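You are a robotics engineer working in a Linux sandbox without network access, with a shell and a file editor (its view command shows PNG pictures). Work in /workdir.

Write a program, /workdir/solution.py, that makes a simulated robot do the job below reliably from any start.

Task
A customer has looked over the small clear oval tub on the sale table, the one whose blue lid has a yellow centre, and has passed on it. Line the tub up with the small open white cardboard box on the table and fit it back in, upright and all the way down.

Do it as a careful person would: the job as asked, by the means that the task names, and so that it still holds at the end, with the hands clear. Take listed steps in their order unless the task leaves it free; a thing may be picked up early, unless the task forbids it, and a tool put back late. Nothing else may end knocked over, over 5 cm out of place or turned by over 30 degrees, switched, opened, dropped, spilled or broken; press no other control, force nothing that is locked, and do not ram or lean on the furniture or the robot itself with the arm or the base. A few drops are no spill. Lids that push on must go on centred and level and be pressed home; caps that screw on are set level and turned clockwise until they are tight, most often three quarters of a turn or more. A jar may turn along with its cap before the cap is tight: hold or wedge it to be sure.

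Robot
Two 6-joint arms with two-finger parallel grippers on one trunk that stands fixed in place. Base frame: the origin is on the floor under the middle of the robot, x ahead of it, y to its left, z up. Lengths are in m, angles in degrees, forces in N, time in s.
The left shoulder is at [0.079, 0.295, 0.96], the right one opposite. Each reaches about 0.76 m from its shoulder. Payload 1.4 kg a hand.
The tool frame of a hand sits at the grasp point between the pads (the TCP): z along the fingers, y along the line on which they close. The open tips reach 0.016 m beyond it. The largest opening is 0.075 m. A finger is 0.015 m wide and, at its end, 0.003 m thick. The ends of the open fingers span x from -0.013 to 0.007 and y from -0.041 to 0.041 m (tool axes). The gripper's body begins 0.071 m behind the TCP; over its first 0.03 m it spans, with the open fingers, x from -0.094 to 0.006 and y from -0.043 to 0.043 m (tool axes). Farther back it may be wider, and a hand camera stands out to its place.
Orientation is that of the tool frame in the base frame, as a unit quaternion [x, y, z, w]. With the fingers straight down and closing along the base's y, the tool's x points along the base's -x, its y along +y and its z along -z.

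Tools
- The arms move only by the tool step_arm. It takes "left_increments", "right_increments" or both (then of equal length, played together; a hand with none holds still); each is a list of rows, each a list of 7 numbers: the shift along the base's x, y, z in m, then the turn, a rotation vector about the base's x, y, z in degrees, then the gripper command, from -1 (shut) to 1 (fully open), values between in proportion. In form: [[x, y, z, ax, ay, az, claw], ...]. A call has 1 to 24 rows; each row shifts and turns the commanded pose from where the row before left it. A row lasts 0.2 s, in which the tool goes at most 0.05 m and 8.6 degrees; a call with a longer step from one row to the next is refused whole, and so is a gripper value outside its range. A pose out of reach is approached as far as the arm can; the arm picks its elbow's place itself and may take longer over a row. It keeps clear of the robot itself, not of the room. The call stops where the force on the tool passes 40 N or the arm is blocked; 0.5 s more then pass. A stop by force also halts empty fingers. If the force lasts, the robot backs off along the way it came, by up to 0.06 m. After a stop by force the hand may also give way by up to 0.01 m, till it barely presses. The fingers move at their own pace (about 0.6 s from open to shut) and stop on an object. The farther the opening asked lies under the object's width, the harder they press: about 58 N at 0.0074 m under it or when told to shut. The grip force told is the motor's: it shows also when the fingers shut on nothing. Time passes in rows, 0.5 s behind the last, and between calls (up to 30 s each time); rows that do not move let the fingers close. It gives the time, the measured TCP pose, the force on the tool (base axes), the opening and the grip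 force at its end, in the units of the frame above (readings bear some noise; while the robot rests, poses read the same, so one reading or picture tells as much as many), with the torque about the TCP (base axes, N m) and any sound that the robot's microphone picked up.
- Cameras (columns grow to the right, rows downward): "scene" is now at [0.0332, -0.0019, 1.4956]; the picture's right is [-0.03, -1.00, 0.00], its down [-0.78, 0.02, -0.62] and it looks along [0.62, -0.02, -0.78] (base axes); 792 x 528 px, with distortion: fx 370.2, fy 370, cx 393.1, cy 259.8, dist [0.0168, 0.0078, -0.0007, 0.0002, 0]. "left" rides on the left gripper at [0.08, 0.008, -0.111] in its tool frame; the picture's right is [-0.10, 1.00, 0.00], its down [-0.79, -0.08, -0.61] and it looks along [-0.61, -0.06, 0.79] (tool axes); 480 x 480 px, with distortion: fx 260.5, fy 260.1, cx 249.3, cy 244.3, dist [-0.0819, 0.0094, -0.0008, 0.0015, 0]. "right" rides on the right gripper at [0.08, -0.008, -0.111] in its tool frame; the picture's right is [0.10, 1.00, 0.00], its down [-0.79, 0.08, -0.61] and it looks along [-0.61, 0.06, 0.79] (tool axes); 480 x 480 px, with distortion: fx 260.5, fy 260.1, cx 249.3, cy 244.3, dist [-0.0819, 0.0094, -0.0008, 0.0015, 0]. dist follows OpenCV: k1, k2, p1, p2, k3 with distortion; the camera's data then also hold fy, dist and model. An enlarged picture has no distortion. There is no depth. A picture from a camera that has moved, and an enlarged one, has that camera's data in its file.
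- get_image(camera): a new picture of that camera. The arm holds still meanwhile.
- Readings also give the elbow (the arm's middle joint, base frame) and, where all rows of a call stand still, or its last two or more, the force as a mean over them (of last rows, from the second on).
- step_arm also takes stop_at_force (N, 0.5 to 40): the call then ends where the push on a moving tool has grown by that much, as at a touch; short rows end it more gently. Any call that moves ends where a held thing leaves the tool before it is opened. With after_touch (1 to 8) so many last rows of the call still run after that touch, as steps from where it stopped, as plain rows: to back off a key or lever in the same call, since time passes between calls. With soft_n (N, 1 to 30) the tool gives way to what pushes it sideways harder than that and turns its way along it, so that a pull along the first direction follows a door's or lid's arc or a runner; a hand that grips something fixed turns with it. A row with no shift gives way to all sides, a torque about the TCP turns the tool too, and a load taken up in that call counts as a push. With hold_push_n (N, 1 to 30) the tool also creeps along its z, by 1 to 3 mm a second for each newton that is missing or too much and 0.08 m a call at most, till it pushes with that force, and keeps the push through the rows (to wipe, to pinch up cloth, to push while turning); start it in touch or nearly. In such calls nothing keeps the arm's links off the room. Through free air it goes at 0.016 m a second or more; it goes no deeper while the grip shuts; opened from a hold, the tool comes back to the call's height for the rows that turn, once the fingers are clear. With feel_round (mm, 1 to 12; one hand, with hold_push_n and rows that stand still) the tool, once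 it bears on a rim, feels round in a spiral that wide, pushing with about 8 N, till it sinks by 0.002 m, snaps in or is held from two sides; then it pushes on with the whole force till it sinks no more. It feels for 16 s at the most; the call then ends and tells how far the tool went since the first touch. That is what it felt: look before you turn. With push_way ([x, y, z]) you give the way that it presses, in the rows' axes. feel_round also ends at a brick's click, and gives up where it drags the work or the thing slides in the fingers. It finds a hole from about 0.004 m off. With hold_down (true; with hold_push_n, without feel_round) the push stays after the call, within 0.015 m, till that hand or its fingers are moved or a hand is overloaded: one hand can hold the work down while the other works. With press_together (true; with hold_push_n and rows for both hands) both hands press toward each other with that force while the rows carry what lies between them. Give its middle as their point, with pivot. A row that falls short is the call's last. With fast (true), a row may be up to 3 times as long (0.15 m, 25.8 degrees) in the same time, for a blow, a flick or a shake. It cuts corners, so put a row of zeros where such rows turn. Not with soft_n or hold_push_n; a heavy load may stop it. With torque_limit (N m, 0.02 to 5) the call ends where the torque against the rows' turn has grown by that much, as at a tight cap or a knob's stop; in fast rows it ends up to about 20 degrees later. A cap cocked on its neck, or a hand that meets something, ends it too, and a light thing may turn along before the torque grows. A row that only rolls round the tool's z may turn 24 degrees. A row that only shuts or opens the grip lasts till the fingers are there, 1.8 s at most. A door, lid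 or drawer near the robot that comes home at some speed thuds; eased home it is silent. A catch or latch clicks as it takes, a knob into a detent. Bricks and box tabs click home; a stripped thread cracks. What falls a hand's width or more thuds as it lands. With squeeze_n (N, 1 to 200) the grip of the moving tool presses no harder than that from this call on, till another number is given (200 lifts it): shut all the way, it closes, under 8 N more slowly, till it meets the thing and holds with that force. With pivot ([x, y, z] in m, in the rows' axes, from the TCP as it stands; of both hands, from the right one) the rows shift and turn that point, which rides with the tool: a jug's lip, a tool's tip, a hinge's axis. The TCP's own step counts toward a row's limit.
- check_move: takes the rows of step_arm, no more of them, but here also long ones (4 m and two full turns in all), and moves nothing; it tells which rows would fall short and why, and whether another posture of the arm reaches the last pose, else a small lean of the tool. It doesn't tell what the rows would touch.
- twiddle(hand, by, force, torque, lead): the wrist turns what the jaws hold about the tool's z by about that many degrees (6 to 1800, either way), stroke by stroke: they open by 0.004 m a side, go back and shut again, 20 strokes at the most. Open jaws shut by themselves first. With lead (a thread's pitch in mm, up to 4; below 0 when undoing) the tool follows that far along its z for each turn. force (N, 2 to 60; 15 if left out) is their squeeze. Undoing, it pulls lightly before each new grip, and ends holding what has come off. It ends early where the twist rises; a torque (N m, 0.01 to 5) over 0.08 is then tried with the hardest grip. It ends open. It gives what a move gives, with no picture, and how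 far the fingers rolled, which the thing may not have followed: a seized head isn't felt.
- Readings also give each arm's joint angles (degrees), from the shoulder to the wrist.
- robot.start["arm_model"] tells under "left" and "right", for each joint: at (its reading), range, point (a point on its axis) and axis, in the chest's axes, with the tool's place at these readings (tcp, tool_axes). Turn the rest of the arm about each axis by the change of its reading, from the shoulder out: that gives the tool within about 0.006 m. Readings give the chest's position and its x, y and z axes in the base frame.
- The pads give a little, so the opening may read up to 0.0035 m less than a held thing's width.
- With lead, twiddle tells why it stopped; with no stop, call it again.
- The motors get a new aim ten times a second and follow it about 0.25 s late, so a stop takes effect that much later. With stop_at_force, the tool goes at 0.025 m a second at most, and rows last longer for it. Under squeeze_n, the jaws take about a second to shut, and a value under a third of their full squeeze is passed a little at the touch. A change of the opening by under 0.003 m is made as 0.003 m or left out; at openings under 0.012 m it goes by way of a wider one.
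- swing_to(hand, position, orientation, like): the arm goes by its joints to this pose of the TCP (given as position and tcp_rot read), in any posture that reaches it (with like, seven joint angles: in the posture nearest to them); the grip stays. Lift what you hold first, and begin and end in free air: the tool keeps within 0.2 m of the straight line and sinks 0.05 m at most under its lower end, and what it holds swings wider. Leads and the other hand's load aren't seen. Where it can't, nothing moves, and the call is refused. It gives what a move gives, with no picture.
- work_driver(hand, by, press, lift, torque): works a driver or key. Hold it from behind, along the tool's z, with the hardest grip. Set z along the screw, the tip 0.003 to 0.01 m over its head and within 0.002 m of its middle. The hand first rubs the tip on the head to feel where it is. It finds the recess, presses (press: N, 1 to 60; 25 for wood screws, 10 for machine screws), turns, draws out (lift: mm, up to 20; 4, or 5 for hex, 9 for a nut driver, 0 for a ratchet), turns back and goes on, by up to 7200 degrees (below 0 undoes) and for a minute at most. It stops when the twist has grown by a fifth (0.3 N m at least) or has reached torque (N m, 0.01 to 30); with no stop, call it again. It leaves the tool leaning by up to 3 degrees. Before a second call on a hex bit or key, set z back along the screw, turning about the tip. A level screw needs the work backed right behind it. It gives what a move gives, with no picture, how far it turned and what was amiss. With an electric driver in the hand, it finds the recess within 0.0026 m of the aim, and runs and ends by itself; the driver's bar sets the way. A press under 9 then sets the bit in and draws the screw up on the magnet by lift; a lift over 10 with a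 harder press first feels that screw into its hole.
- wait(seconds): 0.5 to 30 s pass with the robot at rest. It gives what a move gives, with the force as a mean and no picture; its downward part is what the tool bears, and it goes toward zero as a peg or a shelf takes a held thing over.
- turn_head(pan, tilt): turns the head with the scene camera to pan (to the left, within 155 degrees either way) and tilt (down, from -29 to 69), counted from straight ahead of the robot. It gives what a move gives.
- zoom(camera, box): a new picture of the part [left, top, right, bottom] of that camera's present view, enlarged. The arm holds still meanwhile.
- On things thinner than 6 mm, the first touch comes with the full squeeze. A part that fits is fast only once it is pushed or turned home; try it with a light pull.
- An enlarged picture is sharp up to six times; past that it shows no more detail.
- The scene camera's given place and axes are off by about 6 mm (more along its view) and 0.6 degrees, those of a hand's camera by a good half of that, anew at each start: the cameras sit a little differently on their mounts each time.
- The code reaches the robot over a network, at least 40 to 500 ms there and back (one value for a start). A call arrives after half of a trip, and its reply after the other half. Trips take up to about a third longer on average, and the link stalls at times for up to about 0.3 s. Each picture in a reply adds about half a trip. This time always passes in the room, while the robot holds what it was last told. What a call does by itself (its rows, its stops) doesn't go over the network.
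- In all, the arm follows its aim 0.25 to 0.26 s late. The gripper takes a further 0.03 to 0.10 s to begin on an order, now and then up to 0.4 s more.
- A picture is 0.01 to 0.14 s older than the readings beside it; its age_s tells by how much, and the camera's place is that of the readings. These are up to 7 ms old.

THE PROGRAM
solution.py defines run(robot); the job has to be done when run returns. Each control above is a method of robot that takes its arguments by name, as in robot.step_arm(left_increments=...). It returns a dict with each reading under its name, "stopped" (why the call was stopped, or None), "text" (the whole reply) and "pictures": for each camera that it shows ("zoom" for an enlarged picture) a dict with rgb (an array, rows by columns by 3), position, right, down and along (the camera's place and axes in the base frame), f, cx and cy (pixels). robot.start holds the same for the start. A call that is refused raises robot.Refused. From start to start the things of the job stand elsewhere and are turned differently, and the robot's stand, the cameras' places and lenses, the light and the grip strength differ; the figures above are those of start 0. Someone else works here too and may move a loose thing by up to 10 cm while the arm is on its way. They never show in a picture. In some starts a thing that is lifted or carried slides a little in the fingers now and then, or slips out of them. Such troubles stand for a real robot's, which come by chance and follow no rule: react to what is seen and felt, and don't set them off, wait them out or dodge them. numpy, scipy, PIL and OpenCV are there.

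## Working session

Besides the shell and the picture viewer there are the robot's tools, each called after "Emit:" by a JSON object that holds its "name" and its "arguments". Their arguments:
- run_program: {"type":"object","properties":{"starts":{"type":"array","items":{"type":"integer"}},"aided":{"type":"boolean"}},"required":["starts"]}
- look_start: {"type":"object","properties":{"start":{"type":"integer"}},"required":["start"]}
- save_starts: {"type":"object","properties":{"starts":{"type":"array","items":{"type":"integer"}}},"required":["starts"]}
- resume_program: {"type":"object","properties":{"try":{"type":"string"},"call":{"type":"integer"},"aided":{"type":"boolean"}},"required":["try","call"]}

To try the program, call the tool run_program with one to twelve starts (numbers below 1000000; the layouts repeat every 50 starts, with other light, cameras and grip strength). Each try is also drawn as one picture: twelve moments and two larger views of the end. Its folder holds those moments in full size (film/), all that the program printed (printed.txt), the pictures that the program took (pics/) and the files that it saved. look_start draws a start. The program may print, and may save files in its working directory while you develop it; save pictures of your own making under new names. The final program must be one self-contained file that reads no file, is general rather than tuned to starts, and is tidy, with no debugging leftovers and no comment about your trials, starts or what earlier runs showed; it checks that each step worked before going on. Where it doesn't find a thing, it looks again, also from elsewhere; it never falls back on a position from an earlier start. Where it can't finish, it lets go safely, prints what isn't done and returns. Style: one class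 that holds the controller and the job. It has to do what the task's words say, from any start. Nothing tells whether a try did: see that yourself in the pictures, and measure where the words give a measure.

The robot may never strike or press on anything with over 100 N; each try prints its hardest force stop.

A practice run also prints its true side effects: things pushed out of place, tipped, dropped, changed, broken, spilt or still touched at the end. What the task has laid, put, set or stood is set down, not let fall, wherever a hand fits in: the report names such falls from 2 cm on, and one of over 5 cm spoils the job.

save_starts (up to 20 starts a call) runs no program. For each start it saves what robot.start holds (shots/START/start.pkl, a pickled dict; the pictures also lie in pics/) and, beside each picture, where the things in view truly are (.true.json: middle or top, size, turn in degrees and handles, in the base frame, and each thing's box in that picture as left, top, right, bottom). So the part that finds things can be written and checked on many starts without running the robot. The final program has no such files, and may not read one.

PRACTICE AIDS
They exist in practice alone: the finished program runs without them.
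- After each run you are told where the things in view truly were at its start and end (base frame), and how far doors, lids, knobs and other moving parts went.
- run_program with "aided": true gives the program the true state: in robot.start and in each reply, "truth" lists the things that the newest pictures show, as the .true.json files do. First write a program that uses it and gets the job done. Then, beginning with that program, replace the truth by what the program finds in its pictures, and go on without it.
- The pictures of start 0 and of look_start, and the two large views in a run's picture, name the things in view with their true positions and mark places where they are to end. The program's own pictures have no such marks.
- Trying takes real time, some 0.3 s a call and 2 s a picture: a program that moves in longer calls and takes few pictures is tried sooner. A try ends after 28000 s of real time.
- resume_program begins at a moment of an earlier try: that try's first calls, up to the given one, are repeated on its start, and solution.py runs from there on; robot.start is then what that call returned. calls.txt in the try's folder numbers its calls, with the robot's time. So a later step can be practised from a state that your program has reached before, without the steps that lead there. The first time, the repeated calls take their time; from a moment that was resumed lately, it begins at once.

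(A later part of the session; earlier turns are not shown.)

```bash
cd /workdir && ls && cat mk.sh mkfinal.sh && wc -l src/* && cat src/c_job.py
```

```text
aik.py
base.py
dev.py
fitlid0.py
kin.py
lg.sh
ls.py
mk.sh
mkfinal.sh
mont.py
old
pics
reach.py
replay.py
rp.py
runs
shots
sm.py
solution.py
src
start0
t1.py
t10.py
t11.py
t12.py
t13.py
t14.py
t15.py
t16.py
t17.py
t18.py
t19.py
t2.py
t20.py
t21.py
t22.py
t23.py
t24.py
t25.py
t26.py
t27.py
t28.py
t29.py
t3.py
t30.py
t31.py
t32.py
t33.py
t34.py
t35.py
t36.py
t37.py
t38.py
t4.py
t5.py
t6.py
t7.py
t8.py
t9.py
v
vis.py
cd /workdir; cat src/a_geom.py src/b_vis.py src/c_job.py src/z_dev.py > solution.py; python -c "import solution"
cd /workdir; (cat src/a_geom.py src/b_vis.py src/c_job.py | grep -v "say(" ; printf 'def run(robot):\n    TubIntoBox(robot).run()\n') > solution.py; python -c "import solution"
  164 src/a_geom.py
  316 src/b_vis.py
  518 src/c_job.py
   58 src/exp1.py
   69 src/exp2.py
   35 src/y_test.py
   22 src/z_dev.py
 1182 total
# ---------------------------------------------------------------- planning

HOVER, ENTRY = 0.08, 0.064      # the tub's rise while carried, and just before it goes in
STAND_OFF = 0.025               # the fingers' distance from the rim while they go up or down
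GAPE, RELEASE = 0.038, 0.034    # the fingers' opening before and after the pinch
PINCH_N = 30
HALF_TURN = frame(axes=about_z(180))
FINGERS_DOWN = frame(axes=np.diag([-1.0, 1, -1]))
PARK = {"left": stepped(FINGERS_DOWN, [0.25, 0.45, 1.02]), "right": stepped(FINGERS_DOWN, [0.27, -0.38, 1.02])}
LOOKOUT = {hand: stepped(FINGERS_DOWN, [0.38, 0.15 * side, 1.12], [0, -33, 0]) for hand, side in HANDS.items()}


def raised(pose, height):
    return stepped(pose, height * UP)


def turned_like(pose, other):
    """Of the two ways round that look the same, the one nearer to the other pose's."""
    return pose if pose[:3, 0] @ other[:3, 0] > 0 else pose @ HALF_TURN


def look_pose(tool):
    """Where the hand's camera sees the lid from above, clear of the fingers."""
    return stepped(backed(tool, 0.02, 0.12), -0.03 * tool[:3, 2])


def seat_in(box):
    """The tub's pose when it stands lined up on the box's floor."""
    return raised(box, BOX_FLOOR + LID_RISE - BOX[2])


def is_inside(tub, box):
    return (abs(where(inv(seat_in(box)) @ tub)) < [0.036, 0.014, 0.015]).all()


def is_seated(tub, box):
    return is_inside(tub, box) and abs(wrap(yaw_of(tub) - yaw_of(box))) < 7 and lean_of(tub) < 6


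def footprint(tool, outline):
    """Points along an outline of the hand, all the way from the stand-off to the rim."""
    corners = np.insert(outline, 1, 0, axis=1)
    points = np.linspace(corners, np.roll(corners, 1, 0), 12).reshape(-1, 3)
    return np.concatenate([within(backed(tool, back), points) for back in (-0.01, STAND_OFF)])


def box_gap(points, box):
    """How far these points stay from the box, seen from above."""
    return (abs(within(inv(box), points)[:, :2]) - BOX[:2]).max(1).min()


def carry_slack(hand, pick, put):
    """The least reach to spare on the way from one grip pose to the other."""
    way = [raised(between(pick, put, share), HOVER) for share in np.linspace(0, 1, 6)]
    return min(reach_slack(hand, pose) for pose in (*way, put, backed(put, STAND_OFF)))


def rate_move(hand, grip, tub, goal, box):
    """The room that a move leaves the arm and the hand; None if it leaves too little."""
    pick, put = tub @ grip, goal @ grip
    slack = min(reach_slack(hand, pose) for pose in (pick, backed(pick, STAND_OFF), look_pose(pick)))
    if slack < 0.005 or (slack := min(slack, carry_slack(hand, pick, put))) < 0.005:
        return None
    gaps, beyond = [], 0
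    for outline, leave in ((BODY_OUTLINE, 0.02), (REAR_OUTLINE, 0.04)):
        prints = [footprint(pick, outline), footprint(put, outline)]
        gaps.append(box_gap(prints[0] if is_inside(goal, box) else np.concatenate(prints), box))
        # The other goods stand behind the tub and the box.
        beyond = max(beyond, np.concatenate(prints)[:, 0].max() - max(tub[0, 3], goal[0, 3]) - leave)
    if gaps[0] < 0.01 and not is_inside(tub, box):
        return None
    return (min(slack, 0.03) + 0.1 * slack - max(0.03 - gaps[0], 0)
            - 0.015 * ramp(gaps[1], 0.02, 0) - 0.25 * beyond)


def plan_move(tub, box, goals, tried):
    """The hand, grip and goal with the most room; grips like those already tried come last."""
    plans = []
    for roll, bearing in product((1, -1), range(0, 360, 10)):
        grip = rim_grip(roll, bearing)
        squareness = np.cos(np.radians(4 * bearing))
        repeats = sum(not apart(plan.pick, tub @ grip, np.inf, 45) for plan in tried)
        for hand, goal in product(HANDS, goals):
            room = rate_move(hand, grip, tub, goal, box)
            if room is not None:
                plans.append(SimpleNamespace(hand=hand, grip=grip, pick=tub @ grip, goal=goal,
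                                             merit=room + 0.003 * squareness - 0.01 * repeats))
    return max(plans, key=lambda plan: plan.merit, default=None)


def plan_job(tub, box, tried):
    """A move into the box, or else one to a spot nearby from which there is such a move."""
    seats = [seat_in(box), seat_in(box) @ HALF_TURN]
    plan = plan_move(tub, box, seats, tried)
    for dx, dy, turn in product((0, 0.05, -0.05), (0, 0.06, -0.06), (45, -45, 0)):
        spot = stepped(levelled(tub), [dx, dy, 0], turn * UP)
        if plan is None and 0.5 < spot[0, 3] < 0.67 and norm((where(spot) - where(box))[:2]) > 0.16:
            plan = plan_move(spot, box, seats, []) and plan_move(tub, box, [spot], tried)
    return plan


# ---------------------------------------------------------------- the job

class TubIntoBox:
    """Controller and job. All poses count in the frame in which the scene camera sees them.

    A step that does not work out raises RuntimeError; the hand then lets go safely, and the
    job begins again with a fresh look at the table.
    """

    def __init__(self, robot):
        self.robot = robot
        self.now = dict(robot.start)
        self.arms = {}
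        for self.hand in HANDS:
            view = make_view(robot.start["pictures"][self.hand])
            self.arms[self.hand] = SimpleNamespace(
                claw=1.0, aim=where(self.read), mount=inv(self.read) @ view.pose,
                evidence=finger_evidence(view, self.read, self.opening))
        self.offset, self.twist = np.zeros(3), np.eye(4)
        self.scene = self.box = self.grip = self.taken_from = None
        self.plans, self.doubted = [], []
        self.holding = False

    # ------------------------------------------------------------ the working hand

    @property
    def arm(self):
        return self.arms[self.hand]

    @property
    def opening(self):
        return self.now[self.hand + "_grip_width"]

    @property
    def read(self):
        axes = Rotation.from_quat(self.now[self.hand + "_tcp_rot"]).as_matrix()
        return frame(self.now[self.hand + "_position"], axes)

    @property
    def tool(self):
        """The read pose, corrected by what the cameras have shown."""
        return stepped(self.read @ self.twist, self.offset)

    @property
    def carried(self):
        return self.tool @ inv(self.grip)

    def correct(self, believed, true):
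        """Move the belief about the tool along with a thing from `believed` to `true`."""
        tool = true @ inv(believed) @ self.tool
        self.offset = where(tool) - where(self.read)
        self.twist = frame(axes=self.read[:3, :3].T @ tool[:3, :3])

    def take_reply(self, reply):
        self.now.update(reply)
        if reply["stopped"]:
            self.arm.aim = where(self.read)
        if self.holding and self.opening < 0.008:
            self.holding = False
            raise RuntimeError("the tub slipped out of the fingers")
        if reply["stopped"]:
            raise RuntimeError(f"the arm stopped: {reply['stopped']}")

    def play(self, shift, turn=(0, 0, 0), pace=0.01, **options):
        """Send a shift and a turn as even rows of at most `pace` metres."""
        count = int(np.ceil(max(norm(shift) / pace, norm(turn) / (250 * pace), 1)))
        row = [*(np.r_[shift, turn] / count).tolist(), self.arm.claw]
        for done in range(0, count, 24):
            rows = {self.hand + "_increments": [row] * min(24, count - done)}
            self.take_reply(self.robot.step_arm(**rows, **options))

    def step(self, shift, turn, pace):
        """Shift and turn the hand. The soft arm shows a touch by staying far behind its aim."""
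        self.arm.aim = self.arm.aim + shift
        self.play(shift, turn, pace)
        lag = self.arm.aim - where(self.read)
        if lag[2] < -0.022 or norm(lag[:2]) > 0.022:
            say('lag', lag * 1e3)
            self.play(0.02 * UP - lag)
            self.arm.aim = where(self.read)
            raise RuntimeError("the hand bears on something")

    def move(self, goal, pace=0.03):
        self.step(*step_between(self.tool, goal), pace)

    def creep(self, goal, stride=0.012):
        """Go in a straight line, taking out the arm's sag at every stride."""
        start = self.tool
        count = int(np.ceil(norm(where(goal) - where(start)) / stride))
        for i in range(count):
            self.move(between(start, goal, (i + 1) / count), np.clip(stride / 4, 0.005, 0.03))

    def settle(self, goal, near=0.0015):
        """Trim the pose by the readings, asking for more where friction holds the arm."""
        gain = 1
        for _ in range(10):
            before = self.tool
            if not apart(before, goal, near, 700 * near):
                return
            shift, turn = step_between(before, goal)
            self.step(shift * max(1, min(gain, 0.005 / (norm(shift) + 1e-9))), turn, 0.005)
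            gain = 2 * gain if (where(self.tool) - where(before)) @ shift < 0.3 * shift @ shift else 1
        if apart(self.tool, goal, 0.008, 5):
            raise RuntimeError("the hand does not get where it should")

    def swing(self, goal, halvings=2):
        """Go a long way by the joints; the corrections hold only near where they were made."""
        self.offset, self.twist = np.zeros(3), np.eye(4)
        turned = Rotation.from_matrix(goal[:3, :3]).as_quat().tolist()
        try:
            reply = self.robot.swing_to(hand=self.hand, position=where(goal).tolist(), orientation=turned)
        except self.robot.Refused:
            say('refused')
            if not halvings:
                raise
            self.swing(between(self.read, goal, 0.5), halvings - 1)
            self.swing(goal, halvings - 1)
        else:
            self.arm.aim = where(goal)
            self.take_reply(reply)

    def set_fingers(self, opening):
        self.arm.claw = opening / 0.0375 - 1
        self.play(np.zeros(3), squeeze_n=PINCH_N)

    # ------------------------------------------------------------ the scene camera

    def picture(self, camera):
        return make_view(self.robot.get_image(camera=camera)["pictures"][camera])

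    def close_up(self, pose, radius):
        size = self.scene.size
        half = radius * pixels_per_metre(self.scene, pose) / size[1] * size
        middle = np.clip(project(self.scene, where(pose)), half, size - half)
        part = np.r_[middle - half, middle + half].round().astype(int).tolist()
        return make_view(self.robot.zoom(camera="scene", box=part)["pictures"]["zoom"])

    def find_tub(self, overview):
        for guess in lid_guesses(overview):
            view = self.close_up(guess, 0.09)
            fits = [align(view, LID_SHAPE, guess @ frame(axes=about_z(yaw)), 0.02, [4, 4, 20], 0.005)
                    for yaw in range(0, 180, 30)]
            tub, score = align(view, LID_SHAPE, max(fits, key=lambda fit: fit[1])[0], 0.02, 4)
            say('scene tub', score, where(tub) * 1e3, yaw_of(tub), lean_of(tub))
            if score > 0.7:
                return levelled(tub) if lean_of(tub) < 3 else tub
        return None

    def find_box(self, overview, tub):
        """Look where the box was last seen, where the picture suggests one, and under the tub."""
        guesses = ([] if self.box is None else [self.box]) + box_guesses(overview)
        if tub is not None:
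            guesses.append(levelled(tub) @ inv(seat_in(frame())))
        for guess in guesses:
            view = self.close_up(guess, 0.13)
            if tub is not None:
                hide_tub(view, tub)
            box = locate(view, BOX_SHAPE, guess, [0.02, 0.02, 0.003], [0.4, 0.4, 10])[0]
            box, score = align(view, BOX_SHAPE, levelled(box), 0.02, [0.5, 0.5, 3])
            say('scene box', score, where(box) * 1e3, yaw_of(box))
            if score > 0.6:
                return levelled(box)
        return None

    def overviews(self):
        """Pictures of the table: from the head, turned several ways, then from either hand."""
        for pan, tilt in ((0, 50), (25, 55), (-25, 55), (0, 65), (0, 42)):
            self.now.update(self.robot.turn_head(pan=pan, tilt=tilt))
            self.scene = self.picture("scene")
            yield self.scene
        for self.hand in HANDS:
            self.swing(LOOKOUT[self.hand])
            view = self.hand_view()
            self.swing(PARK[self.hand])
            yield view

    def survey(self):
        """Find the tub and the box and measure both in close-ups; gives the tub's pose."""
        for overview in self.overviews():
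            tub = self.find_tub(overview)
            box = self.find_box(overview, tub)
            if tub is not None and box is not None:
                # Distances are judged by size; two things on one table judge its height better.
                step = (tub[2, 3] - LID_RISE) - (box[2, 3] - BOX[2])
                self.box = at_height(self.scene, box, box[2, 3] + step / 2) if abs(step) < 0.012 else box
                return tub
        raise RuntimeError("the upright tub and the box are not both to be seen")

    def sight_lid(self, guess):
        """Measure the lid while the hand is at it, searching wider if it has shifted."""
        for radius, shift, turn in ((0.09, 0.012, 4), (0.12, 0.025, 12)):
            view = self.close_up(guess, radius)
            lid = locate(view, LID_SHAPE, guess, shift, turn)[0]
            hide_hand(view, lid @ self.grip if self.holding else self.tool, self.opening, 16)
            lid, score = align(view, LID_SHAPE, lid, 0.02, 4)
            d = step_between(guess, lid); say('lid', score, d[0] * 1e3, d[1], self.opening)
            if score > 0.65:
                return lid
        raise RuntimeError("the lid is not where it should be")

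    def follow_lid(self):
        self.correct(self.carried, self.sight_lid(self.carried))

    # ------------------------------------------------------------ the hand's camera

    def hand_view(self):
        view = self.picture(self.hand)
        if self.opening > 0.03:
            self.arm.evidence += finger_evidence(view, view.pose @ inv(self.arm.mount), self.opening)
        view.pose = self.tool @ frame([0, -mount_shift(self.arm.evidence), 0]) @ self.arm.mount
        hide_hand(view, self.tool, self.opening, 4)
        return view

    def aim_from_above(self, tub):
        seen, score = locate(self.hand_view(), LID_SHAPE, tub, 0.02, 4)
        d = step_between(tub, seen); say('look', score, d[0] * 1e3, d[1])
        if score < 0.55 or apart(seen, tub, 0.065, 15):
            raise RuntimeError("the hand's camera does not show the tub where it was")
        self.correct(seen, tub)

    def aim_from_beside(self, tub, axes=1):
        """Correct the tool's place, along the given axes, by the rim in front of the fingers."""
        seen, score = align(self.hand_view(), TUB_SHAPE, tub, 0.005, [1, 1, 2], 0.004)
        d = step_between(tub, seen); say('track', score, d[0] * 1e3, d[1])
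        if score < 0.45:
            raise RuntimeError("the tub is not in front of the fingers")
        self.offset = self.offset + axes * (where(tub) - where(seen))

    def box_below(self):
        """The box's pose, refined by the hand's view of it under the tub; None if in doubt.

        A doubt is dropped once the scene camera has found the box in the same place again.
        """
        view = self.hand_view()
        tub, tub_score = locate(view, TUB_SHAPE, self.carried, [0.005, 0.005, 0.0015], 1.5)
        hide_tub(view, tub)
        seen, score = locate(view, BOX_SHAPE, self.box, 0.008, 3)
        foot = -LID_RISE * UP
        off = within(inv(seen) @ tub, foot) - within(inv(self.box) @ self.carried, foot)
        say('below', score, tub_score, off * 1e3, step_between(self.box, seen)[1])
        if score > 0.5 and norm(off) < 0.014:
            return self.box @ frame(-0.55 * ramp(min(score, tub_score), 0.45, 0.65) * off)
        if all(apart(self.box, turned_like(box, self.box), 0.004, 3) for box in self.doubted):
            return None
        return self.box

    # ------------------------------------------------------------ the steps

    def approach(self, tub):
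        """Bring the open fingers level with the rim, a little short of it."""
        pick = tub @ self.grip
        self.set_fingers(GAPE)
        self.swing(raised(look_pose(pick), 0.05))
        for _ in range(2):
            self.move(look_pose(pick))
            self.aim_from_above(tub)
        self.move(backed(pick, STAND_OFF, 0.06))
        self.aim_from_beside(tub)
        self.creep(backed(pick, STAND_OFF), 0.02)
        self.settle(backed(pick, STAND_OFF), 0.002)
        self.aim_from_beside(tub)

    def pinch(self, tub):
        """Edge forward until the lower finger nudges the tub, then shut on the rim."""
        pick = tub @ self.grip
        still = at_height(self.scene, self.sight_lid(tub), tub[2, 3])
        if apart(still, tub, 0.008, 6):
            raise RuntimeError("the tub has been moved")
        for gap in np.arange(0.009, -0.029, -0.003):
            self.creep(backed(pick, gap), 0.008)
            self.settle(backed(pick, gap), 0.0012)
            lid = at_height(self.scene, self.sight_lid(still), tub[2, 3])
            if apart(lid, still, 0.015, 12):
                raise RuntimeError("the tub has been moved")
            say('gap', gap, 'pushed', (where(lid) - where(still)) @ pick[:3, :3] @ EDGE_FACING * 1e3)
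            if (where(lid) - where(still)) @ pick[:3, :3] @ EDGE_FACING > 0.0012:
                self.set_fingers(0)
                say('shut', self.opening)
                if abs(self.opening - 2 * LID[2]) < 0.004:
                    self.holding, self.taken_from = True, levelled(lid)
                    self.correct(self.carried, lid)
                    return
                self.set_fingers(GAPE)
                still = lid
            self.aim_from_beside(tub, UP)
        raise RuntimeError("the fingers do not catch the rim")

    def rise(self):
        """Lift the tub straight up until it would clear the box."""
        self.creep(raised(self.tool, self.taken_from[2, 3] + HOVER - self.carried[2, 3]), 0.03)
        self.follow_lid()

    def carry_over(self, spot):
        self.creep(raised(spot, HOVER) @ self.grip, 0.07)
        self.follow_lid()
        self.line_up(spot)

    def line_up(self, spot):
        """Steer the tub until it hangs upright just above a spot."""
        goal = raised(spot, ENTRY)
        for _ in range(6):
            self.creep(raised(goal, max(self.carried[2, 3] - goal[2, 3], 0)) @ self.grip)
            self.settle(goal @ self.grip)
            self.follow_lid()
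            if not apart(self.carried, goal, 0.003, 1.5):
                return
        if apart(self.carried, goal, 0.005, 3):
            raise RuntimeError("the tub does not line up")

    def lower(self, spot):
        """Let the tub down on a spot; tells whether it got there without catching."""
        for height in (0.044, 0.022, 0.008, -0.001):
            goal = raised(spot, height)
            self.creep(goal @ self.grip, 0.008)
            lid = self.sight_lid(self.carried)
            if height > 0 and apart(lid, goal, 0.009, 5):
                return False
            self.correct(self.carried, between(self.carried, lid, 0.6))
        self.holding = False
        return True

    def find_box_again(self):
        """Take the tub back out of the line of sight, and see where the box is now."""
        self.rise()
        self.creep(raised(self.taken_from, HOVER) @ self.grip, 0.07)
        self.scene = self.picture("scene")
        box = self.find_box(self.scene, self.carried)
        if box is None:
            raise RuntimeError("the box does not show while the tub is held")
        self.box = turned_like(at_height(self.scene, box, self.box[2, 3]), self.box)
        if carry_slack(self.hand, self.taken_from @ self.grip, seat_in(self.box) @ self.grip) < 0.005:
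            raise RuntimeError("the box is out of this hand's reach now")

    def put_in(self):
        for _ in range(3):
            self.carry_over(seat_in(self.box))
            box = self.box_below()
            if box is not None:
                self.line_up(seat_in(box))
                if self.lower(seat_in(box)):
                    return
            self.doubted.append(self.box)
            self.find_box_again()
        raise RuntimeError("the tub does not go down into the box")

    def stand_on(self, spot):
        self.carry_over(spot)
        if not self.lower(spot):
            raise RuntimeError("something is in the tub's way")

    def stand_back(self):
        """Stand the tub where it was taken from: by sight, or else by the readings alone."""
        try:
            self.rise()
            self.stand_on(self.taken_from)
        except RuntimeError as trouble:
            print(f"While standing the tub back: {trouble}.")
        if self.holding:
            self.holding = False
            self.go_along([(raised(self.taken_from, HOVER) @ self.grip, 0.04),
                           (self.taken_from @ self.grip, 0.012)])

    def go_along(self, legs):
        """Creep through (pose, stride) pairs, giving up only the leg on which the hand is held up."""
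        for pose, stride in legs:
            try:
                self.creep(pose, stride)
            except RuntimeError as trouble:
                print(f"On the way: {trouble}.")

    def withdraw(self):
        """Let go, and take the hand back from the rim, up and out of the way."""
        self.set_fingers(max(self.opening, RELEASE))
        tool = self.tool
        if apart(tool, PARK[self.hand], 0.05, 20):
            high = raised(look_pose(tool), 1.07 - look_pose(tool)[2, 3])
            self.go_along([(backed(tool, STAND_OFF), 0.012), (backed(tool, STAND_OFF, 0.06), 0.07), (high, 0.2)])
            self.swing(PARK[self.hand])

    def transfer(self, tub):
        plan = plan_job(tub, self.box, self.plans)
        if plan is None:
            raise RuntimeError("no hand reaches both the tub and the box")
        say('plan', plan.hand, is_inside(plan.goal, self.box), plan.merit, yaw_of(plan.pick))
        self.plans.append(plan)
        self.hand, self.grip = plan.hand, plan.grip
        try:
            self.approach(tub)
            self.pinch(tub)
            self.rise()
            if is_inside(plan.goal, self.box):
                self.box = turned_like(self.box, plan.goal)
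                self.put_in()
            else:
                self.stand_on(plan.goal)
        except (RuntimeError, self.robot.Refused) as trouble:
            print(f"Starting over: {trouble}.")
            if self.holding:
                self.stand_back()
        self.withdraw()

    def run(self):
        try:
            for self.hand in HANDS:
                self.move(PARK[self.hand])
            tub = self.survey()
            while not is_seated(tub, self.box):
                if len(self.plans) == 6:
                    raise RuntimeError("six tries are used up")
                self.transfer(tub)
                tub = self.survey()
            say('end')
            print("Done: the tub stands lined up in the box.")
        except (RuntimeError, self.robot.Refused) as trouble:
            print(f"Not done, the tub is not seen to stand in the box: {trouble}.")
```

```bash
cd /workdir && cat src/a_geom.py src/b_vis.py
```

```text
"""Fit the clear oval tub, upright and lined up, into the small white cardboard box.

The lid is wider than the open fingers, so the hand lies on its side and pinches the lid's
overhanging rim from above and below, which it can do from any direction. Outline models are
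fitted to the pictures: the scene camera finds the things and watches the lid while it is
carried; the hand's camera guides the fingers to the rim and checks the box from close by.
"""
from itertools import product
from types import SimpleNamespace

import cv2
import numpy as np
from numpy.linalg import inv, norm
from scipy.spatial.transform import Rotation

UP = np.array([0.0, 0.0, 1.0])
HANDS = {"left": 1, "right": -1}

# The things, in metres. Sizes are half-lengths along the long, short and upright axes.
# The tub's frame lies in the middle of its lid, the box's in the middle of the box.
TABLE_Z = 0.80
LID = np.array([0.0495, 0.038, 0.008])
LID_DISC = 0.018
LID_RISE = 0.096
TUB_TOP, TUB_FOOT = (0.044, 0.034), (0.0398, 0.031)
BOX = np.array([0.0743, 0.0418, 0.0275])
BOX_WALL, BOX_FLOOR = 0.003, 0.004

# The gripper, in its tool frame. A finger's y counts outward from its pad.
FINGER_EDGE = np.array([[-0.004, 0.0, 0.015], [-0.042, 0.0, -0.018]])
FINGER = np.array([[0.007, 0, 0.017], [0.007, 0.004, 0.017], [-0.004, 0, 0.016],
                   [-0.01, 0.021, -0.027], [-0.01, 0.031, -0.048], [-0.015, 0, -0.06],
                   [-0.08, 0, -0.052], [-0.08, 0.031, -0.06]])
PALM = np.array([[x, y, z] for x, z in ((-0.01, -0.06), (-0.094, -0.06), (-0.01, -0.1), (-0.094, -0.1))
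                 for y in (-0.047, 0.047)])
WRIST = np.array(list(product((-0.012, -0.076), (-0.03, 0.03), (-0.1, -0.26))))
MOUNT_SHIFTS = np.arange(-0.012, 0.012, 0.0002)

# Outlines (x, z) of the lying hand: its body reaches below the box's rim, camera and wrist just clear it.
BODY_OUTLINE = np.array([[0.006, -0.04], [0.006, -0.11], [-0.094, -0.11], [-0.094, -0.04]])
REAR_OUTLINE = np.array([[0.105, -0.085], [0.105, -0.14], [-0.005, -0.14], [-0.005, -0.27],
                         [-0.085, -0.27], [-0.085, -0.11]])


# ---------------------------------------------------------------- geometry

def unit(a):
    return a / (norm(a, axis=-1, keepdims=True) + 1e-12)


def ramp(x, zero, one):
    return np.clip((x - zero) / (one - zero), 0, 1)


def wrap(angle, period=180):
    return (angle + period / 2) % period - period / 2


def frame(place=(0, 0, 0), axes=np.eye(3)):
    pose = np.eye(4)
    pose[:3, :3], pose[:3, 3] = axes, place
    return pose


def about_z(angle):
    c, s = np.cos(np.radians(angle)), np.sin(np.radians(angle))
    return np.array([[c, -s, 0], [s, c, 0], [0, 0, 1]])


def where(pose):
    return pose[:3, 3]


def yaw_of(pose):
    return np.degrees(np.arctan2(pose[1, 0], pose[0, 0]))


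def lean_of(pose):
    return np.degrees(np.arccos(np.clip(pose[2, 2], -1, 1)))


def within(pose, points):
    """Points given in a frame, in that frame's parent."""
    return points @ pose[:3, :3].T + pose[:3, 3]


def stepped(pose, shift, turn=(0, 0, 0)):
    """The pose shifted, and turned by a rotation vector in degrees, along the base's axes."""
    return frame(where(pose) + shift, Rotation.from_rotvec(turn, degrees=True).as_matrix() @ pose[:3, :3])


def step_between(a, b):
    return where(b) - where(a), Rotation.from_matrix(b[:3, :3] @ a[:3, :3].T).as_rotvec(degrees=True)


def apart(a, b, distance, angle):
    shift, turn = step_between(a, b)
    return norm(shift) > distance or norm(turn) > angle


def levelled(pose):
    return frame(where(pose), about_z(yaw_of(pose)))


def between(a, b, share):
    shift, turn = step_between(a, b)
    return stepped(a, share * shift, share * turn)


def oval(a, b, power=3, n=64):
    """Points, tangents and outward normals of a rounded oval."""
    t = np.linspace(0, 2 * np.pi, n, endpoint=False)
    r = (abs(np.cos(t)) ** power + abs(np.sin(t)) ** power) ** (-1 / power)
    ring = np.c_[a * r * np.cos(t), b * r * np.sin(t), 0 * t]
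    tangent = unit(np.roll(ring, -1, 0) - np.roll(ring, 1, 0))
    return ring, tangent, np.cross(tangent, UP)


def reach_slack(hand, pose):
    """How far a pose lies inside the arm's reach, in m; a joint's degree counts 2 mm."""
    upper, fore, wrist = 0.264, 0.2522, 0.0706
    x, y, z = pose[:3, :3].T
    d = where(pose) - 0.1665 * z - 0.0439 * x - [0.06, 0.3 * HANDS[hand], 0.96]
    ahead = unit(d * [1, 1, 0])
    pitch = np.arctan2(-z[2], z @ ahead)
    r, h = d @ ahead - 0.02 - wrist * np.cos(pitch), d[2] + wrist * np.sin(pitch)
    span = np.hypot(r, h)
    if span >= upper + fore or span < 0.05:
        return min(upper + fore - span, span - 0.05)
    rise = np.arctan2(h, r) + np.arccos((upper**2 + span**2 - fore**2) / (2 * upper * span))
    elbow = np.arccos((span**2 - upper**2 - fore**2) / (2 * upper * fore)) + 0.24
    swivel = np.cos(pitch) * UP + np.sin(pitch) * ahead
    joints = np.degrees([elbow, pitch + rise - elbow, np.arcsin(z[1] * ahead[0] - z[0] * ahead[1]),
                         np.arctan2(y @ swivel, -x @ swivel)])
    return min(upper + fore - span, 0.002 * ([175, 88, 88, 118] - abs(joints)).min())


# The way the fingers' long slanted edges face, and their point that meets the tub.
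EDGE_FACING = unit(np.cross([0, 1, 0], FINGER_EDGE[1] - FINGER_EDGE[0]))
TOUCH = 0.65 * FINGER_EDGE[0] + 0.35 * FINGER_EDGE[1]


def rim_grip(roll, bearing):
    """The tool's pose in the tub's frame, with the lower finger's edge against the wall.

    `roll` (1 or -1) tells which finger is the upper one; the edge faces along `bearing`.
    """
    facing = about_z(bearing)[:, 0]
    axes = (np.array([facing, roll * UP, np.cross(facing, roll * UP)]).T
            @ np.array([EDGE_FACING, [0, 1, 0], np.cross(EDGE_FACING, [0, 1, 0])]))
    wall = oval(*TUB_TOP, n=360)[0]
    return frame(wall[np.argmin(wall @ facing)] - axes @ TOUCH, axes)


def backed(tool, back, up=0.0):
    """The tool drawn back from the rim and raised."""
    return stepped(tool, up * UP - back * tool[:3, :3] @ EDGE_FACING)


def hand_parts(opening):
    """Corner points of the two fingers, the palm and the wrist, in the tool frame."""
    return [(FINGER + [0, opening / 2, 0]) * [1, side, 1] for side in (1, -1)] + [PALM, WRIST]


# ---------------------------------------------------------------- pictures

def make_view(picture):
    f = picture["f"]
    axes = np.array([picture["right"], picture["down"], picture["along"]]).T
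    rgb = cv2.GaussianBlur(picture["rgb"].astype(np.float32), (0, 0), 0.8)
    return SimpleNamespace(
        pose=frame(picture["position"], Rotation.from_matrix(axes).as_matrix()),
        f=f, dist=np.array(picture.get("dist", np.zeros(5)), float),
        K=np.array([[f, 0, picture["cx"]], [0, picture.get("fy", f), picture["cy"]], [0, 0, 1]]),
        rgb=rgb, tones=np.log(rgb + 6), size=np.array(rgb.shape[1::-1]),
        hidden=np.zeros(rgb.shape[:2], np.float32))


def project(view, points):
    d = (points - where(view.pose)) @ view.pose[:3, :3]
    z = np.maximum(d[..., 2], 1e-3)
    x, y = d[..., 0] / z, d[..., 1] / z
    k1, k2, p1, p2, _ = view.dist
    r = np.minimum(x * x + y * y, 3)
    gain = 1 + k1 * r + k2 * r * r
    xy = np.stack([x * gain + 2 * p1 * x * y + p2 * (r + 2 * x * x),
                   y * gain + 2 * p2 * x * y + p1 * (r + 2 * y * y)], -1)
    return xy * np.diag(view.K)[:2] + view.K[:2, 2]


def at_height(view, pose, z):
    """The pose slid along the line of sight to a known height."""
    sight = where(pose) - where(view.pose)
    return stepped(pose, sight * (z - pose[2, 3]) / sight[2])


def sample(image, uv):
    grid = uv.reshape(-1, uv.shape[-2], 2).astype(np.float32)
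    out = cv2.remap(image, grid, None, cv2.INTER_LINEAR, borderMode=cv2.BORDER_REPLICATE)
    return out.reshape(uv.shape[:-1] + image.shape[2:])


def shows(view, uv):
    return (uv > 2).all(-1) & (uv < view.size - 3).all(-1) & (sample(view.hidden, uv) < 0.5)


def hide(view, points, margin=2):
    """Mark the convex outline of these points as covering what lies behind it."""
    hull = cv2.convexHull(np.clip(project(view, points), -2000, 3000).astype(np.int32))
    cv2.fillConvexPoly(view.hidden, hull, 1)
    cv2.polylines(view.hidden, [hull], True, 1, 2 * margin)


def hide_hand(view, tool, opening, margin):
    for part in hand_parts(opening):
        hide(view, within(tool, part), margin)


def hide_tub(view, tub):
    hide(view, within(tub, np.r_[oval(*LID[:2])[0] + LID[2] * UP, oval(*TUB_FOOT)[0] - LID_RISE * UP]), 3)


# Tones are logarithms of colours, so that these differences hold in sun and shade.

def blueness(tone):
    return tone[..., 2] - np.maximum(tone[..., 0], tone[..., 1])


def yellowness(tone):
    return np.minimum(tone[..., 0], tone[..., 1]) - tone[..., 2]


def warmth(tone):
    return tone[..., 0] - tone[..., 2]


def finger_evidence(view, tool, opening):
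    """Edge strength along both fingers' slanted edges for each sideways mount shift."""
    line = np.linspace(*FINGER_EDGE, 24)[5:]
    rows = []
    for side in (1, -1):
        points = line + (side * opening / 2 + MOUNT_SHIFTS)[:, None, None] * [0, 1, 0]
        a, b = (sample(view.tones, project(view, within(tool, points + [0, d, 0]))).mean(-1)
                for d in (-0.0005, 0.0005))
        rows.append(abs(np.clip(a - b, -0.3, 0.3).mean(1)))
    return np.array(rows)


def mount_shift(evidence):
    """How far sideways the fingers appear from where the camera's given place puts them."""
    gap = MOUNT_SHIFTS[:, None] - MOUNT_SHIFTS
    score = (evidence[0][:, None] + evidence[1]) * (abs(gap - 0.003) < 0.005)
    return MOUNT_SHIFTS[list(np.unravel_index(score.argmax(), score.shape))].mean()


# ---------------------------------------------------------------- searching the table

CELL = 0.004
GROUND = np.stack(np.meshgrid(np.arange(0.3, 0.95, CELL), np.arange(-0.6, 0.6, CELL)), -1)
PATCH = np.stack(np.meshgrid(*[np.arange(-26, 27) * CELL] * 2), -1)


def from_above(view, z):
    """The picture's colours laid out on the level z, and where the picture has any."""
    uv = project(view, np.dstack([GROUND, np.full(GROUND.shape[:2], z)]))
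    return sample(view.tones, uv), shows(view, uv)


def mean_over(values, patch):
    return cv2.filter2D(values.astype(np.float32), -1, patch / patch.sum(), borderType=cv2.BORDER_CONSTANT)


def peaks(score, least, count):
    """The cells of the highest hills of a score map, at least 6 cm apart."""
    score, found = score.copy(), []
    while len(found) < count and score.max() > least:
        found.append(np.unravel_index(score.argmax(), score.shape))
        score[norm(GROUND - GROUND[found[-1]], axis=-1) < 0.06] = 0
    return found


def lid_guesses(view):
    """Places where a yellow spot lies in a blue ring."""
    colours, seen = from_above(view, TABLE_Z + LID_RISE + LID[2])
    radius = norm(PATCH, axis=-1)
    spot = mean_over(ramp(yellowness(colours), 0.1, 0.5) * seen, radius < 0.013)
    ring = mean_over(ramp(blueness(colours), 0.15, 0.4) * seen, abs(radius - 0.028) < 0.006)
    return [frame([*GROUND[cell], TABLE_Z + LID_RISE]) for cell in peaks(spot * ring, 0.4, 2)]


def box_guesses(view):
    """Poses where a grey rectangle of the box's size lies on the warm wood."""
    colours, seen = from_above(view, TABLE_Z + 2 * BOX[2])
    wood = np.percentile(warmth(colours)[seen], 60)
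    grey = ramp(wood - warmth(colours), 0.2, 0.45) * ramp(blueness(colours), 0.4, 0.3) * seen
    yaws, scores = range(0, 180, 10), []
    for yaw in yaws:
        beyond = (abs(PATCH @ about_z(yaw)[:2, :2]) - BOX[:2]).max(-1)
        scores.append(mean_over(grey, beyond < 0) - mean_over(grey, abs(beyond - 0.009) < 0.006))
    best = np.argmax(scores, 0)
    return [frame([*GROUND[cell], TABLE_Z + BOX[2]], about_z(yaws[best[cell]]))
            for cell in peaks(np.max(scores, 0), 0.25, 4)]


# ---------------------------------------------------------------- outline models
# A shape gives its edges as seen from an eye in its own frame (points, tangents, outward
# hints, kinds) and rates how well the colours inside and outside an edge suit its kind.

def join_edges(parts):
    columns = [np.concatenate([np.broadcast_to(part[i], part[0].shape) for part in parts])
               for i in range(3)]
    return (*columns, np.concatenate([np.full(len(part[0]), part[3]) for part in parts]))


def drum_edges(eye, top, foot, kinds, count):
    """The outline of an upright oval drum; `top` and `foot` are (half-sizes, height)."""
    (high, tangent, normal), low = oval(*top[0]), oval(*foot[0])[0] + foot[1] * UP
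    high = high + top[1] * UP
    facing = (np.cross(tangent, unit(high - low)) * unit(eye - low)).sum(1)
    near = facing > 0.1
    far = facing < -0.1 if eye[2] > top[1] else near
    parts = [(low[near], tangent[near], -UP, kinds[0])]
    for i in np.nonzero(facing * np.roll(facing, -1) < 0)[0]:
        j = (i + 1) % len(low)
        a, b = (ring[i] + (ring[j] - ring[i]) * facing[i] / (facing[i] - facing[j]) for ring in (low, high))
        parts.append((np.linspace(a, b, count + 2)[1:-1], unit(b - a), normal[i], kinds[1]))
    return parts, (high[far], tangent[far], UP, kinds[0])


def lid_parts(eye):
    parts, top = drum_edges(eye, (LID[:2] - 0.0004, LID[2]), (LID[:2], 0.0005 - LID[2]), ("outline", "side"), 7)
    parts.append(top)
    if unit(eye)[2] > 0.2:
        ring, tangent, normal = oval(LID_DISC, LID_DISC, 2, 24)
        parts.append((ring + (LID[2] + 0.0004) * UP, tangent, normal, "disc"))
    return parts


def lid_edges(eye):
    return join_edges(lid_parts(eye))


def tub_edges(eye):
    wall = drum_edges(eye, (TUB_TOP, -0.015), (TUB_FOOT, 0.0018 - LID_RISE), ("veil", "veil"), 18)[0]
    return join_edges(lid_parts(eye) + wall)


def tub_match(inner, middle, outer, kind):
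    change = norm(inner - outer, axis=-1)
    blue = ramp(blueness(inner) - blueness(outer), 0.05, 0.3) * ramp(blueness(inner), 0.05, 0.25)
    disc = ramp(yellowness(inner) - yellowness(outer), 0.1, 0.5) * ramp(yellowness(inner), -0.1, 0.1)
    greyer = ramp(abs(warmth(outer) + 0.15) - abs(warmth(inner) + 0.15), 0.02, 0.12)
    return np.select([kind == "disc", kind == "side", kind == "veil"],
                     [disc, np.maximum(blue, 0.6 * ramp(change, 0.1, 0.5)),
                      np.maximum(greyer, 0.4 * ramp(change, 0.05, 0.25))], blue)


def inside_seen(eye, points):
    """Those of these points in the box that the eye sees well over its rim."""
    sight = eye - points
    crossing = (points + sight * (BOX[2] - points[:, 2:]) / sight[:, 2:])[:, :2]
    opening = BOX[:2] - BOX_WALL
    clear = (abs(crossing) < opening - 0.006) | (crossing * eye[:2] < 0) | (abs(eye[:2]) < opening)
    return points[clear.all(1)]


def box_edges(eye):
    sides = np.array([[1.0, 0, 0], [0, 1, 0], [-1, 0, 0], [0, -1, 0]])
    front = sides @ eye > abs(sides) @ BOX
    top = BOX[2] * UP
    parts = []
    for i, out in enumerate(sides):
        along = sides[(i + 1) % 4]
        depth, length = abs(out) @ BOX, abs(along) @ BOX
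        line = np.arange(0.005 - length, length - 0.004, 0.005)[:, None] * along + depth * out
        inner = line - BOX_WALL * out
        corner = depth * out + length * along + np.linspace(-0.023, 0.023, 10)[:, None] * UP
        if front[i]:
            parts += [(line - top, along, -UP, "outline"), (inner + top, along, -out, "rim")]
        else:
            parts += [(line + top, along, out, "outline"),
                      (inside_seen(eye, inner - top + BOX_FLOOR * UP), along, UP, "crease")]
        if front[i] != front[(i + 1) % 4]:
            parts.append((corner, UP, along if front[i] else out, "outline"))
        elif not front[i]:
            parts.append((inside_seen(eye, corner - BOX_WALL * (out + along)), UP, along - out, "crease"))
    return join_edges(parts)


def box_match(inner, middle, outer, kind):
    """Card holds more blue than wood in any light, and its creases lie in shade."""
    warm_in, warm_out, drop = warmth(inner), warmth(outer), inner[..., 2] - outer[..., 2]
    outline = (ramp(warm_out - warm_in, 0.03, 0.25) * ramp(drop, -0.15, 0.1)
               * ramp(warm_in, 0.6, 0.4) * ramp(warm_out, -0.1, 0.15))
    rim = ramp(drop, 0.02, 0.3) * ramp(warm_in, 0.5, 0.3) * ramp(warm_out, 0.35, 0.15)
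    crease = (ramp((np.minimum(inner, outer) - middle)[..., 2], -0.02, 0.15)
              * ramp(np.maximum(warm_in, warm_out), 0.35, 0.15))
    return np.select([kind == "outline", kind == "rim"], [outline, rim], crease)


LID_SHAPE = SimpleNamespace(edges=lid_edges, match=tub_match)
TUB_SHAPE = SimpleNamespace(edges=tub_edges, match=tub_match)
BOX_SHAPE = SimpleNamespace(edges=box_edges, match=box_match)


def outline_in(view, shape, pose):
    """The shape's edge points in space, their pixels, outward pixel normals and kinds."""
    points, tangents, hints, kind = shape.edges(where(inv(pose) @ view.pose))
    uv = project(view, within(pose, points))
    normal = unit((project(view, within(pose, points + 1e-3 * tangents)) - uv)[:, ::-1] * [1, -1])
    outward = project(view, within(pose, points + 1e-3 * hints)) - uv
    return within(pose, points), uv, normal * np.sign((outward * normal).sum(1))[:, None], kind


def pixels_per_metre(view, pose):
    return view.f / norm(where(pose) - where(view.pose))


def match_at(view, shape, uv, normal, kind, gap, scale):
    """How well the colours `gap` metres to either side of these pixels suit the edges."""
    aside = np.maximum(np.where(kind == "crease", 0.005, gap) * scale, 1.3)[:, None] * normal
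    return shape.match(*(sample(view.tones, uv + side * aside) for side in (-1, 0, 1)), kind)


def leeway(shift, turn):
    return np.r_[shift * np.ones(3), np.radians(turn) * np.ones(3)]


def search(view, shape, start, shift, turn, seed):
    """Try thousands of poses around the start, breed the best, and give the winner."""
    random, spread = np.random.default_rng(seed), leeway(shift, turn)
    tries = random.normal(0, 1.2, (4000, 6)) * spread
    lead = np.zeros(6)
    for gap, scatter in zip((0.005, 0.003, 0.002, 0.0015), (0.35, 0.2, 0.1, 0)):
        pose = stepped(start, lead[:3], np.degrees(lead[3:]))
        points, _, normal, kind = outline_in(view, shape, pose)
        turns = (Rotation.from_rotvec(tries[:, 3:]) * Rotation.from_rotvec(-lead[3:])).as_matrix()
        uv = project(view, (points - where(pose)) @ turns.transpose(0, 2, 1) + where(start) + tries[:, None, :3])
        match = match_at(view, shape, uv, normal, kind, gap, pixels_per_metre(view, pose))
        score = ((match - 0.15) * shows(view, uv)).sum(1) - 0.5 * ((tries / spread) ** 2).sum(1)
        best = tries[np.argsort(-score)[:25]]
        lead = best[0]
        tries = np.r_[best, np.repeat(best, 40, 0) + random.normal(0, scatter, (1000, 6)) * spread]
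    return stepped(start, lead[:3], np.degrees(lead[3:]))


def align(view, shape, start, shift, turn, first=0.003):
    """Pull the outline onto the picture's edges, within a leeway of `shift` and `turn`.

    Gives the pose and the share of the visible outline that found an edge.
    """
    pose, prior, scale = start, 1 / leeway(shift, turn) ** 2, pixels_per_metre(view, start)
    for width in np.geomspace(first, 0.0005, 7):
        sigma = max(1.0, width * scale)
        points, uv, normal, kind = outline_in(view, shape, pose)
        steps = np.arange(-4 * sigma - 2, 4 * sigma + 2.1, 0.5)
        line = uv + steps[:, None, None] * normal
        slope = norm(sample(view.rgb, line + 0.6 * normal) - sample(view.rgb, line - 0.6 * normal), axis=2)
        crest = (slope >= np.roll(slope, 1, 0)) & (slope >= np.roll(slope, -1, 0))
        match = (match_at(view, shape, line, normal, kind, 0.001, scale) * shows(view, line)
                 * np.where(kind == "crease", 0.2, crest * ramp(slope, 1, 8)))
        seen = shows(view, uv)
        motions = [*np.eye(3), *(np.cross(axis, points - where(pose)) for axis in np.eye(3))]
        J = np.stack([((project(view, points + 1e-4 * m) - uv) * normal).sum(1) / 1e-4 for m in motions], 1)
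        moved, turned = step_between(start, pose)
        drift, x = np.r_[moved, np.radians(turned)], np.zeros(6)
        for _ in range(6):
            pull = match * np.exp(-0.5 * ((steps[:, None] - J @ x) / sigma) ** 2)
            mass = pull.sum(0)
            weight = seen * mass / (mass + 0.2) / (2 * sigma**2)
            x = np.linalg.solve(J.T @ (J * weight[:, None]) + np.diag(prior),
                                J.T @ (weight * (steps @ pull) / (mass + 1e-9)) - prior * drift)
        pose = stepped(pose, x[:3], np.degrees(x[3:]))
    return pose, (seen * np.minimum(mass / 0.5, 1)).sum() / max(seen.sum(), 0.4 * len(seen))


def locate(view, shape, start, shift, turn):
    """The best of three searches for the shape around the start: its pose and score."""
    found = (search(view, shape, start, shift, turn, seed) for seed in range(3))
    return max((align(view, shape, pose, shift, turn) for pose in found), key=lambda fit: fit[1])
```

```bash
cd /workdir && sh mk.sh && cat src/z_dev.py src/y_test.py sm.py lg.sh && ls runs | tail -5
```

```text
import pickle,sys,traceback
LOG=[];TRUTH={}
np.set_printoptions(suppress=True,linewidth=200,precision=1)
def rel():
    t,l,b=(TRUTH.get(k) for k in('oval tub','oval tub lid','small cardboard tray'))
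    if not(t and l and b): return ''
    R=about_z(b['yaw']+90); f=lambda a:((np.array(a['centre'])-b['centre'])@R*1e3).round().astype(int)
    return f"|| tub{f(t)} lid{f(l)} yaw {wrap(t['yaw']-b['yaw']-90):.0f} tilt {t['tilt']} b{b['centre'][0]*1e3:.0f},{b['centre'][1]*1e3:.0f}"
def say(*a):
    print(f'[{len(LOG)}]',*[round(float(x),4) if isinstance(x,(float,np.floating)) else x for x in a],rel())
class Spy:
    def __init__(s,r): s.r=r; s.start=r.start; s.Refused=r.Refused; s.keep('start',{},r.start)
    def keep(s,n,k,o):
        TRUTH.update({t['name']:t for t in o.get('truth',[])}); LOG.append((n,k,o))
        if o.get('stopped'): say('STOPPED',n,o['stopped'])
        return o
    def __getattr__(s,n): return lambda **k:s.keep(n,k,getattr(s.r,n)(**k))
def run(robot):
    sys.stdout=open('out.txt','w',buffering=1)
    try: TubIntoBox(Spy(robot)).run()
    except Exception: traceback.print_exc(file=sys.stdout)
    finally: pickle.dump(LOG,open('log.pkl','wb'))
import os
class Test(TubIntoBox):
    mode=None; used=False
    def survey(s):
        tub=super().survey()
        if not s.used and s.mode[0] in('box','tub'):
            s.used=True; say('FAKE',s.mode)
            if s.mode[0]=='box': s.box=stepped(s.box,[*s.mode[1:3],0],s.mode[3]*UP)
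            else: tub=stepped(tub,[*s.mode[1:3],0],s.mode[3]*UP)
        return tub
    def carry_over(s,spot):
        if not s.used and s.mode[0] in('drop','loose'):
            s.used=True; say('FAKE',s.mode)
            s.creep(between(s.carried,stepped(spot,HOVER*UP),s.mode[1])@s.grip,.07)
            if s.mode[0]=='drop':
                s.robot.step_arm(**{s.hand+'_increments':[[0]*6+[s.mode[2]/.0375-1]]*4})
            else: s.robot.step_arm(**{s.hand+'_increments':[[0]*6+[-1]]*5},squeeze_n=s.mode[2])
            s.take_reply(s.robot.step_arm(**{s.hand+'_increments':[[0]*6+[-1]]*4},squeeze_n=PINCH))
        super().carry_over(spot)
    def overviews(s):
        for i,v in enumerate(super().overviews()):
            if s.mode[0]=='blind' and i<s.mode[1] and not s.used: continue
            if s.mode[0]=='blind': s.used=True
            yield v
def run(robot):
    sys.stdout=open('out.txt','w',buffering=1); print(os.getcwd())
    n=int(os.getcwd().split('start')[-1].split('/')[0]) if 'start' in os.getcwd() else None
    Test.mode=MODES.get(n,('none',))
    try: Test(Spy(robot)).run()
    except Exception: traceback.print_exc(file=sys.stdout)
    finally: pickle.dump(LOG,open('log.pkl','wb'))
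class Test(Test):
    def hand_view(s):
        v=super().hand_view(); fr=sys._getframe(1)
        LOG[-1][2]['rec']=dict(kind=fr.f_code.co_name,pose=v.pose,tool=s.tool,opening=s.opening,grip=s.grip,carried=None if s.grip is None else s.carried,thing=fr.f_locals.get('tub',s.box),T=dict(TRUTH),hand=s.hand); return v
import sys,glob,re
for d in sorted(glob.glob(f'runs/{sys.argv[1]}_start*')):
    L=open(d+'/out.txt').read().splitlines()
    sc=lambda k:[float(l.split()[len(k.split())+1]) for l in L if re.match(r'\[\d+\] '+k+' ',l)]
    gaps=[l.split()[2] for l in L if ' gap ' in l]; be=[' '.join(l.split()[2:7])[:40] for l in L if ' below ' in l]
    print(d[5:],'look %.2f track %.2f lid %.2f box %.2f'%tuple(min(x or [9]) for x in(sc('look'),sc('track'),sc('lid'),[b for b in sc('scene box') if b>.5])),'gap',gaps[-1:],'shut',sc('shut'),be,
      [l[:70] for l in L if re.search('Starting|Not done|refused|While|STOP|Trace|lag',l)], 'OK' if L[-1].startswith('Done') else '??')
for d in "$@"; do echo "== $d"; grep -vE "^\[[0-9]+\] (track|gap|lid|look [01]\.[6-9]|look 1|scene box 0\.[0-4])|^/work" runs/$d/out.txt | sed -E 's/ +/ /g; s/ lid\[[^]]*\]//' | cut -c1-130; done
018_start75
018_start76
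018_start77
018_start78
018_start79
```

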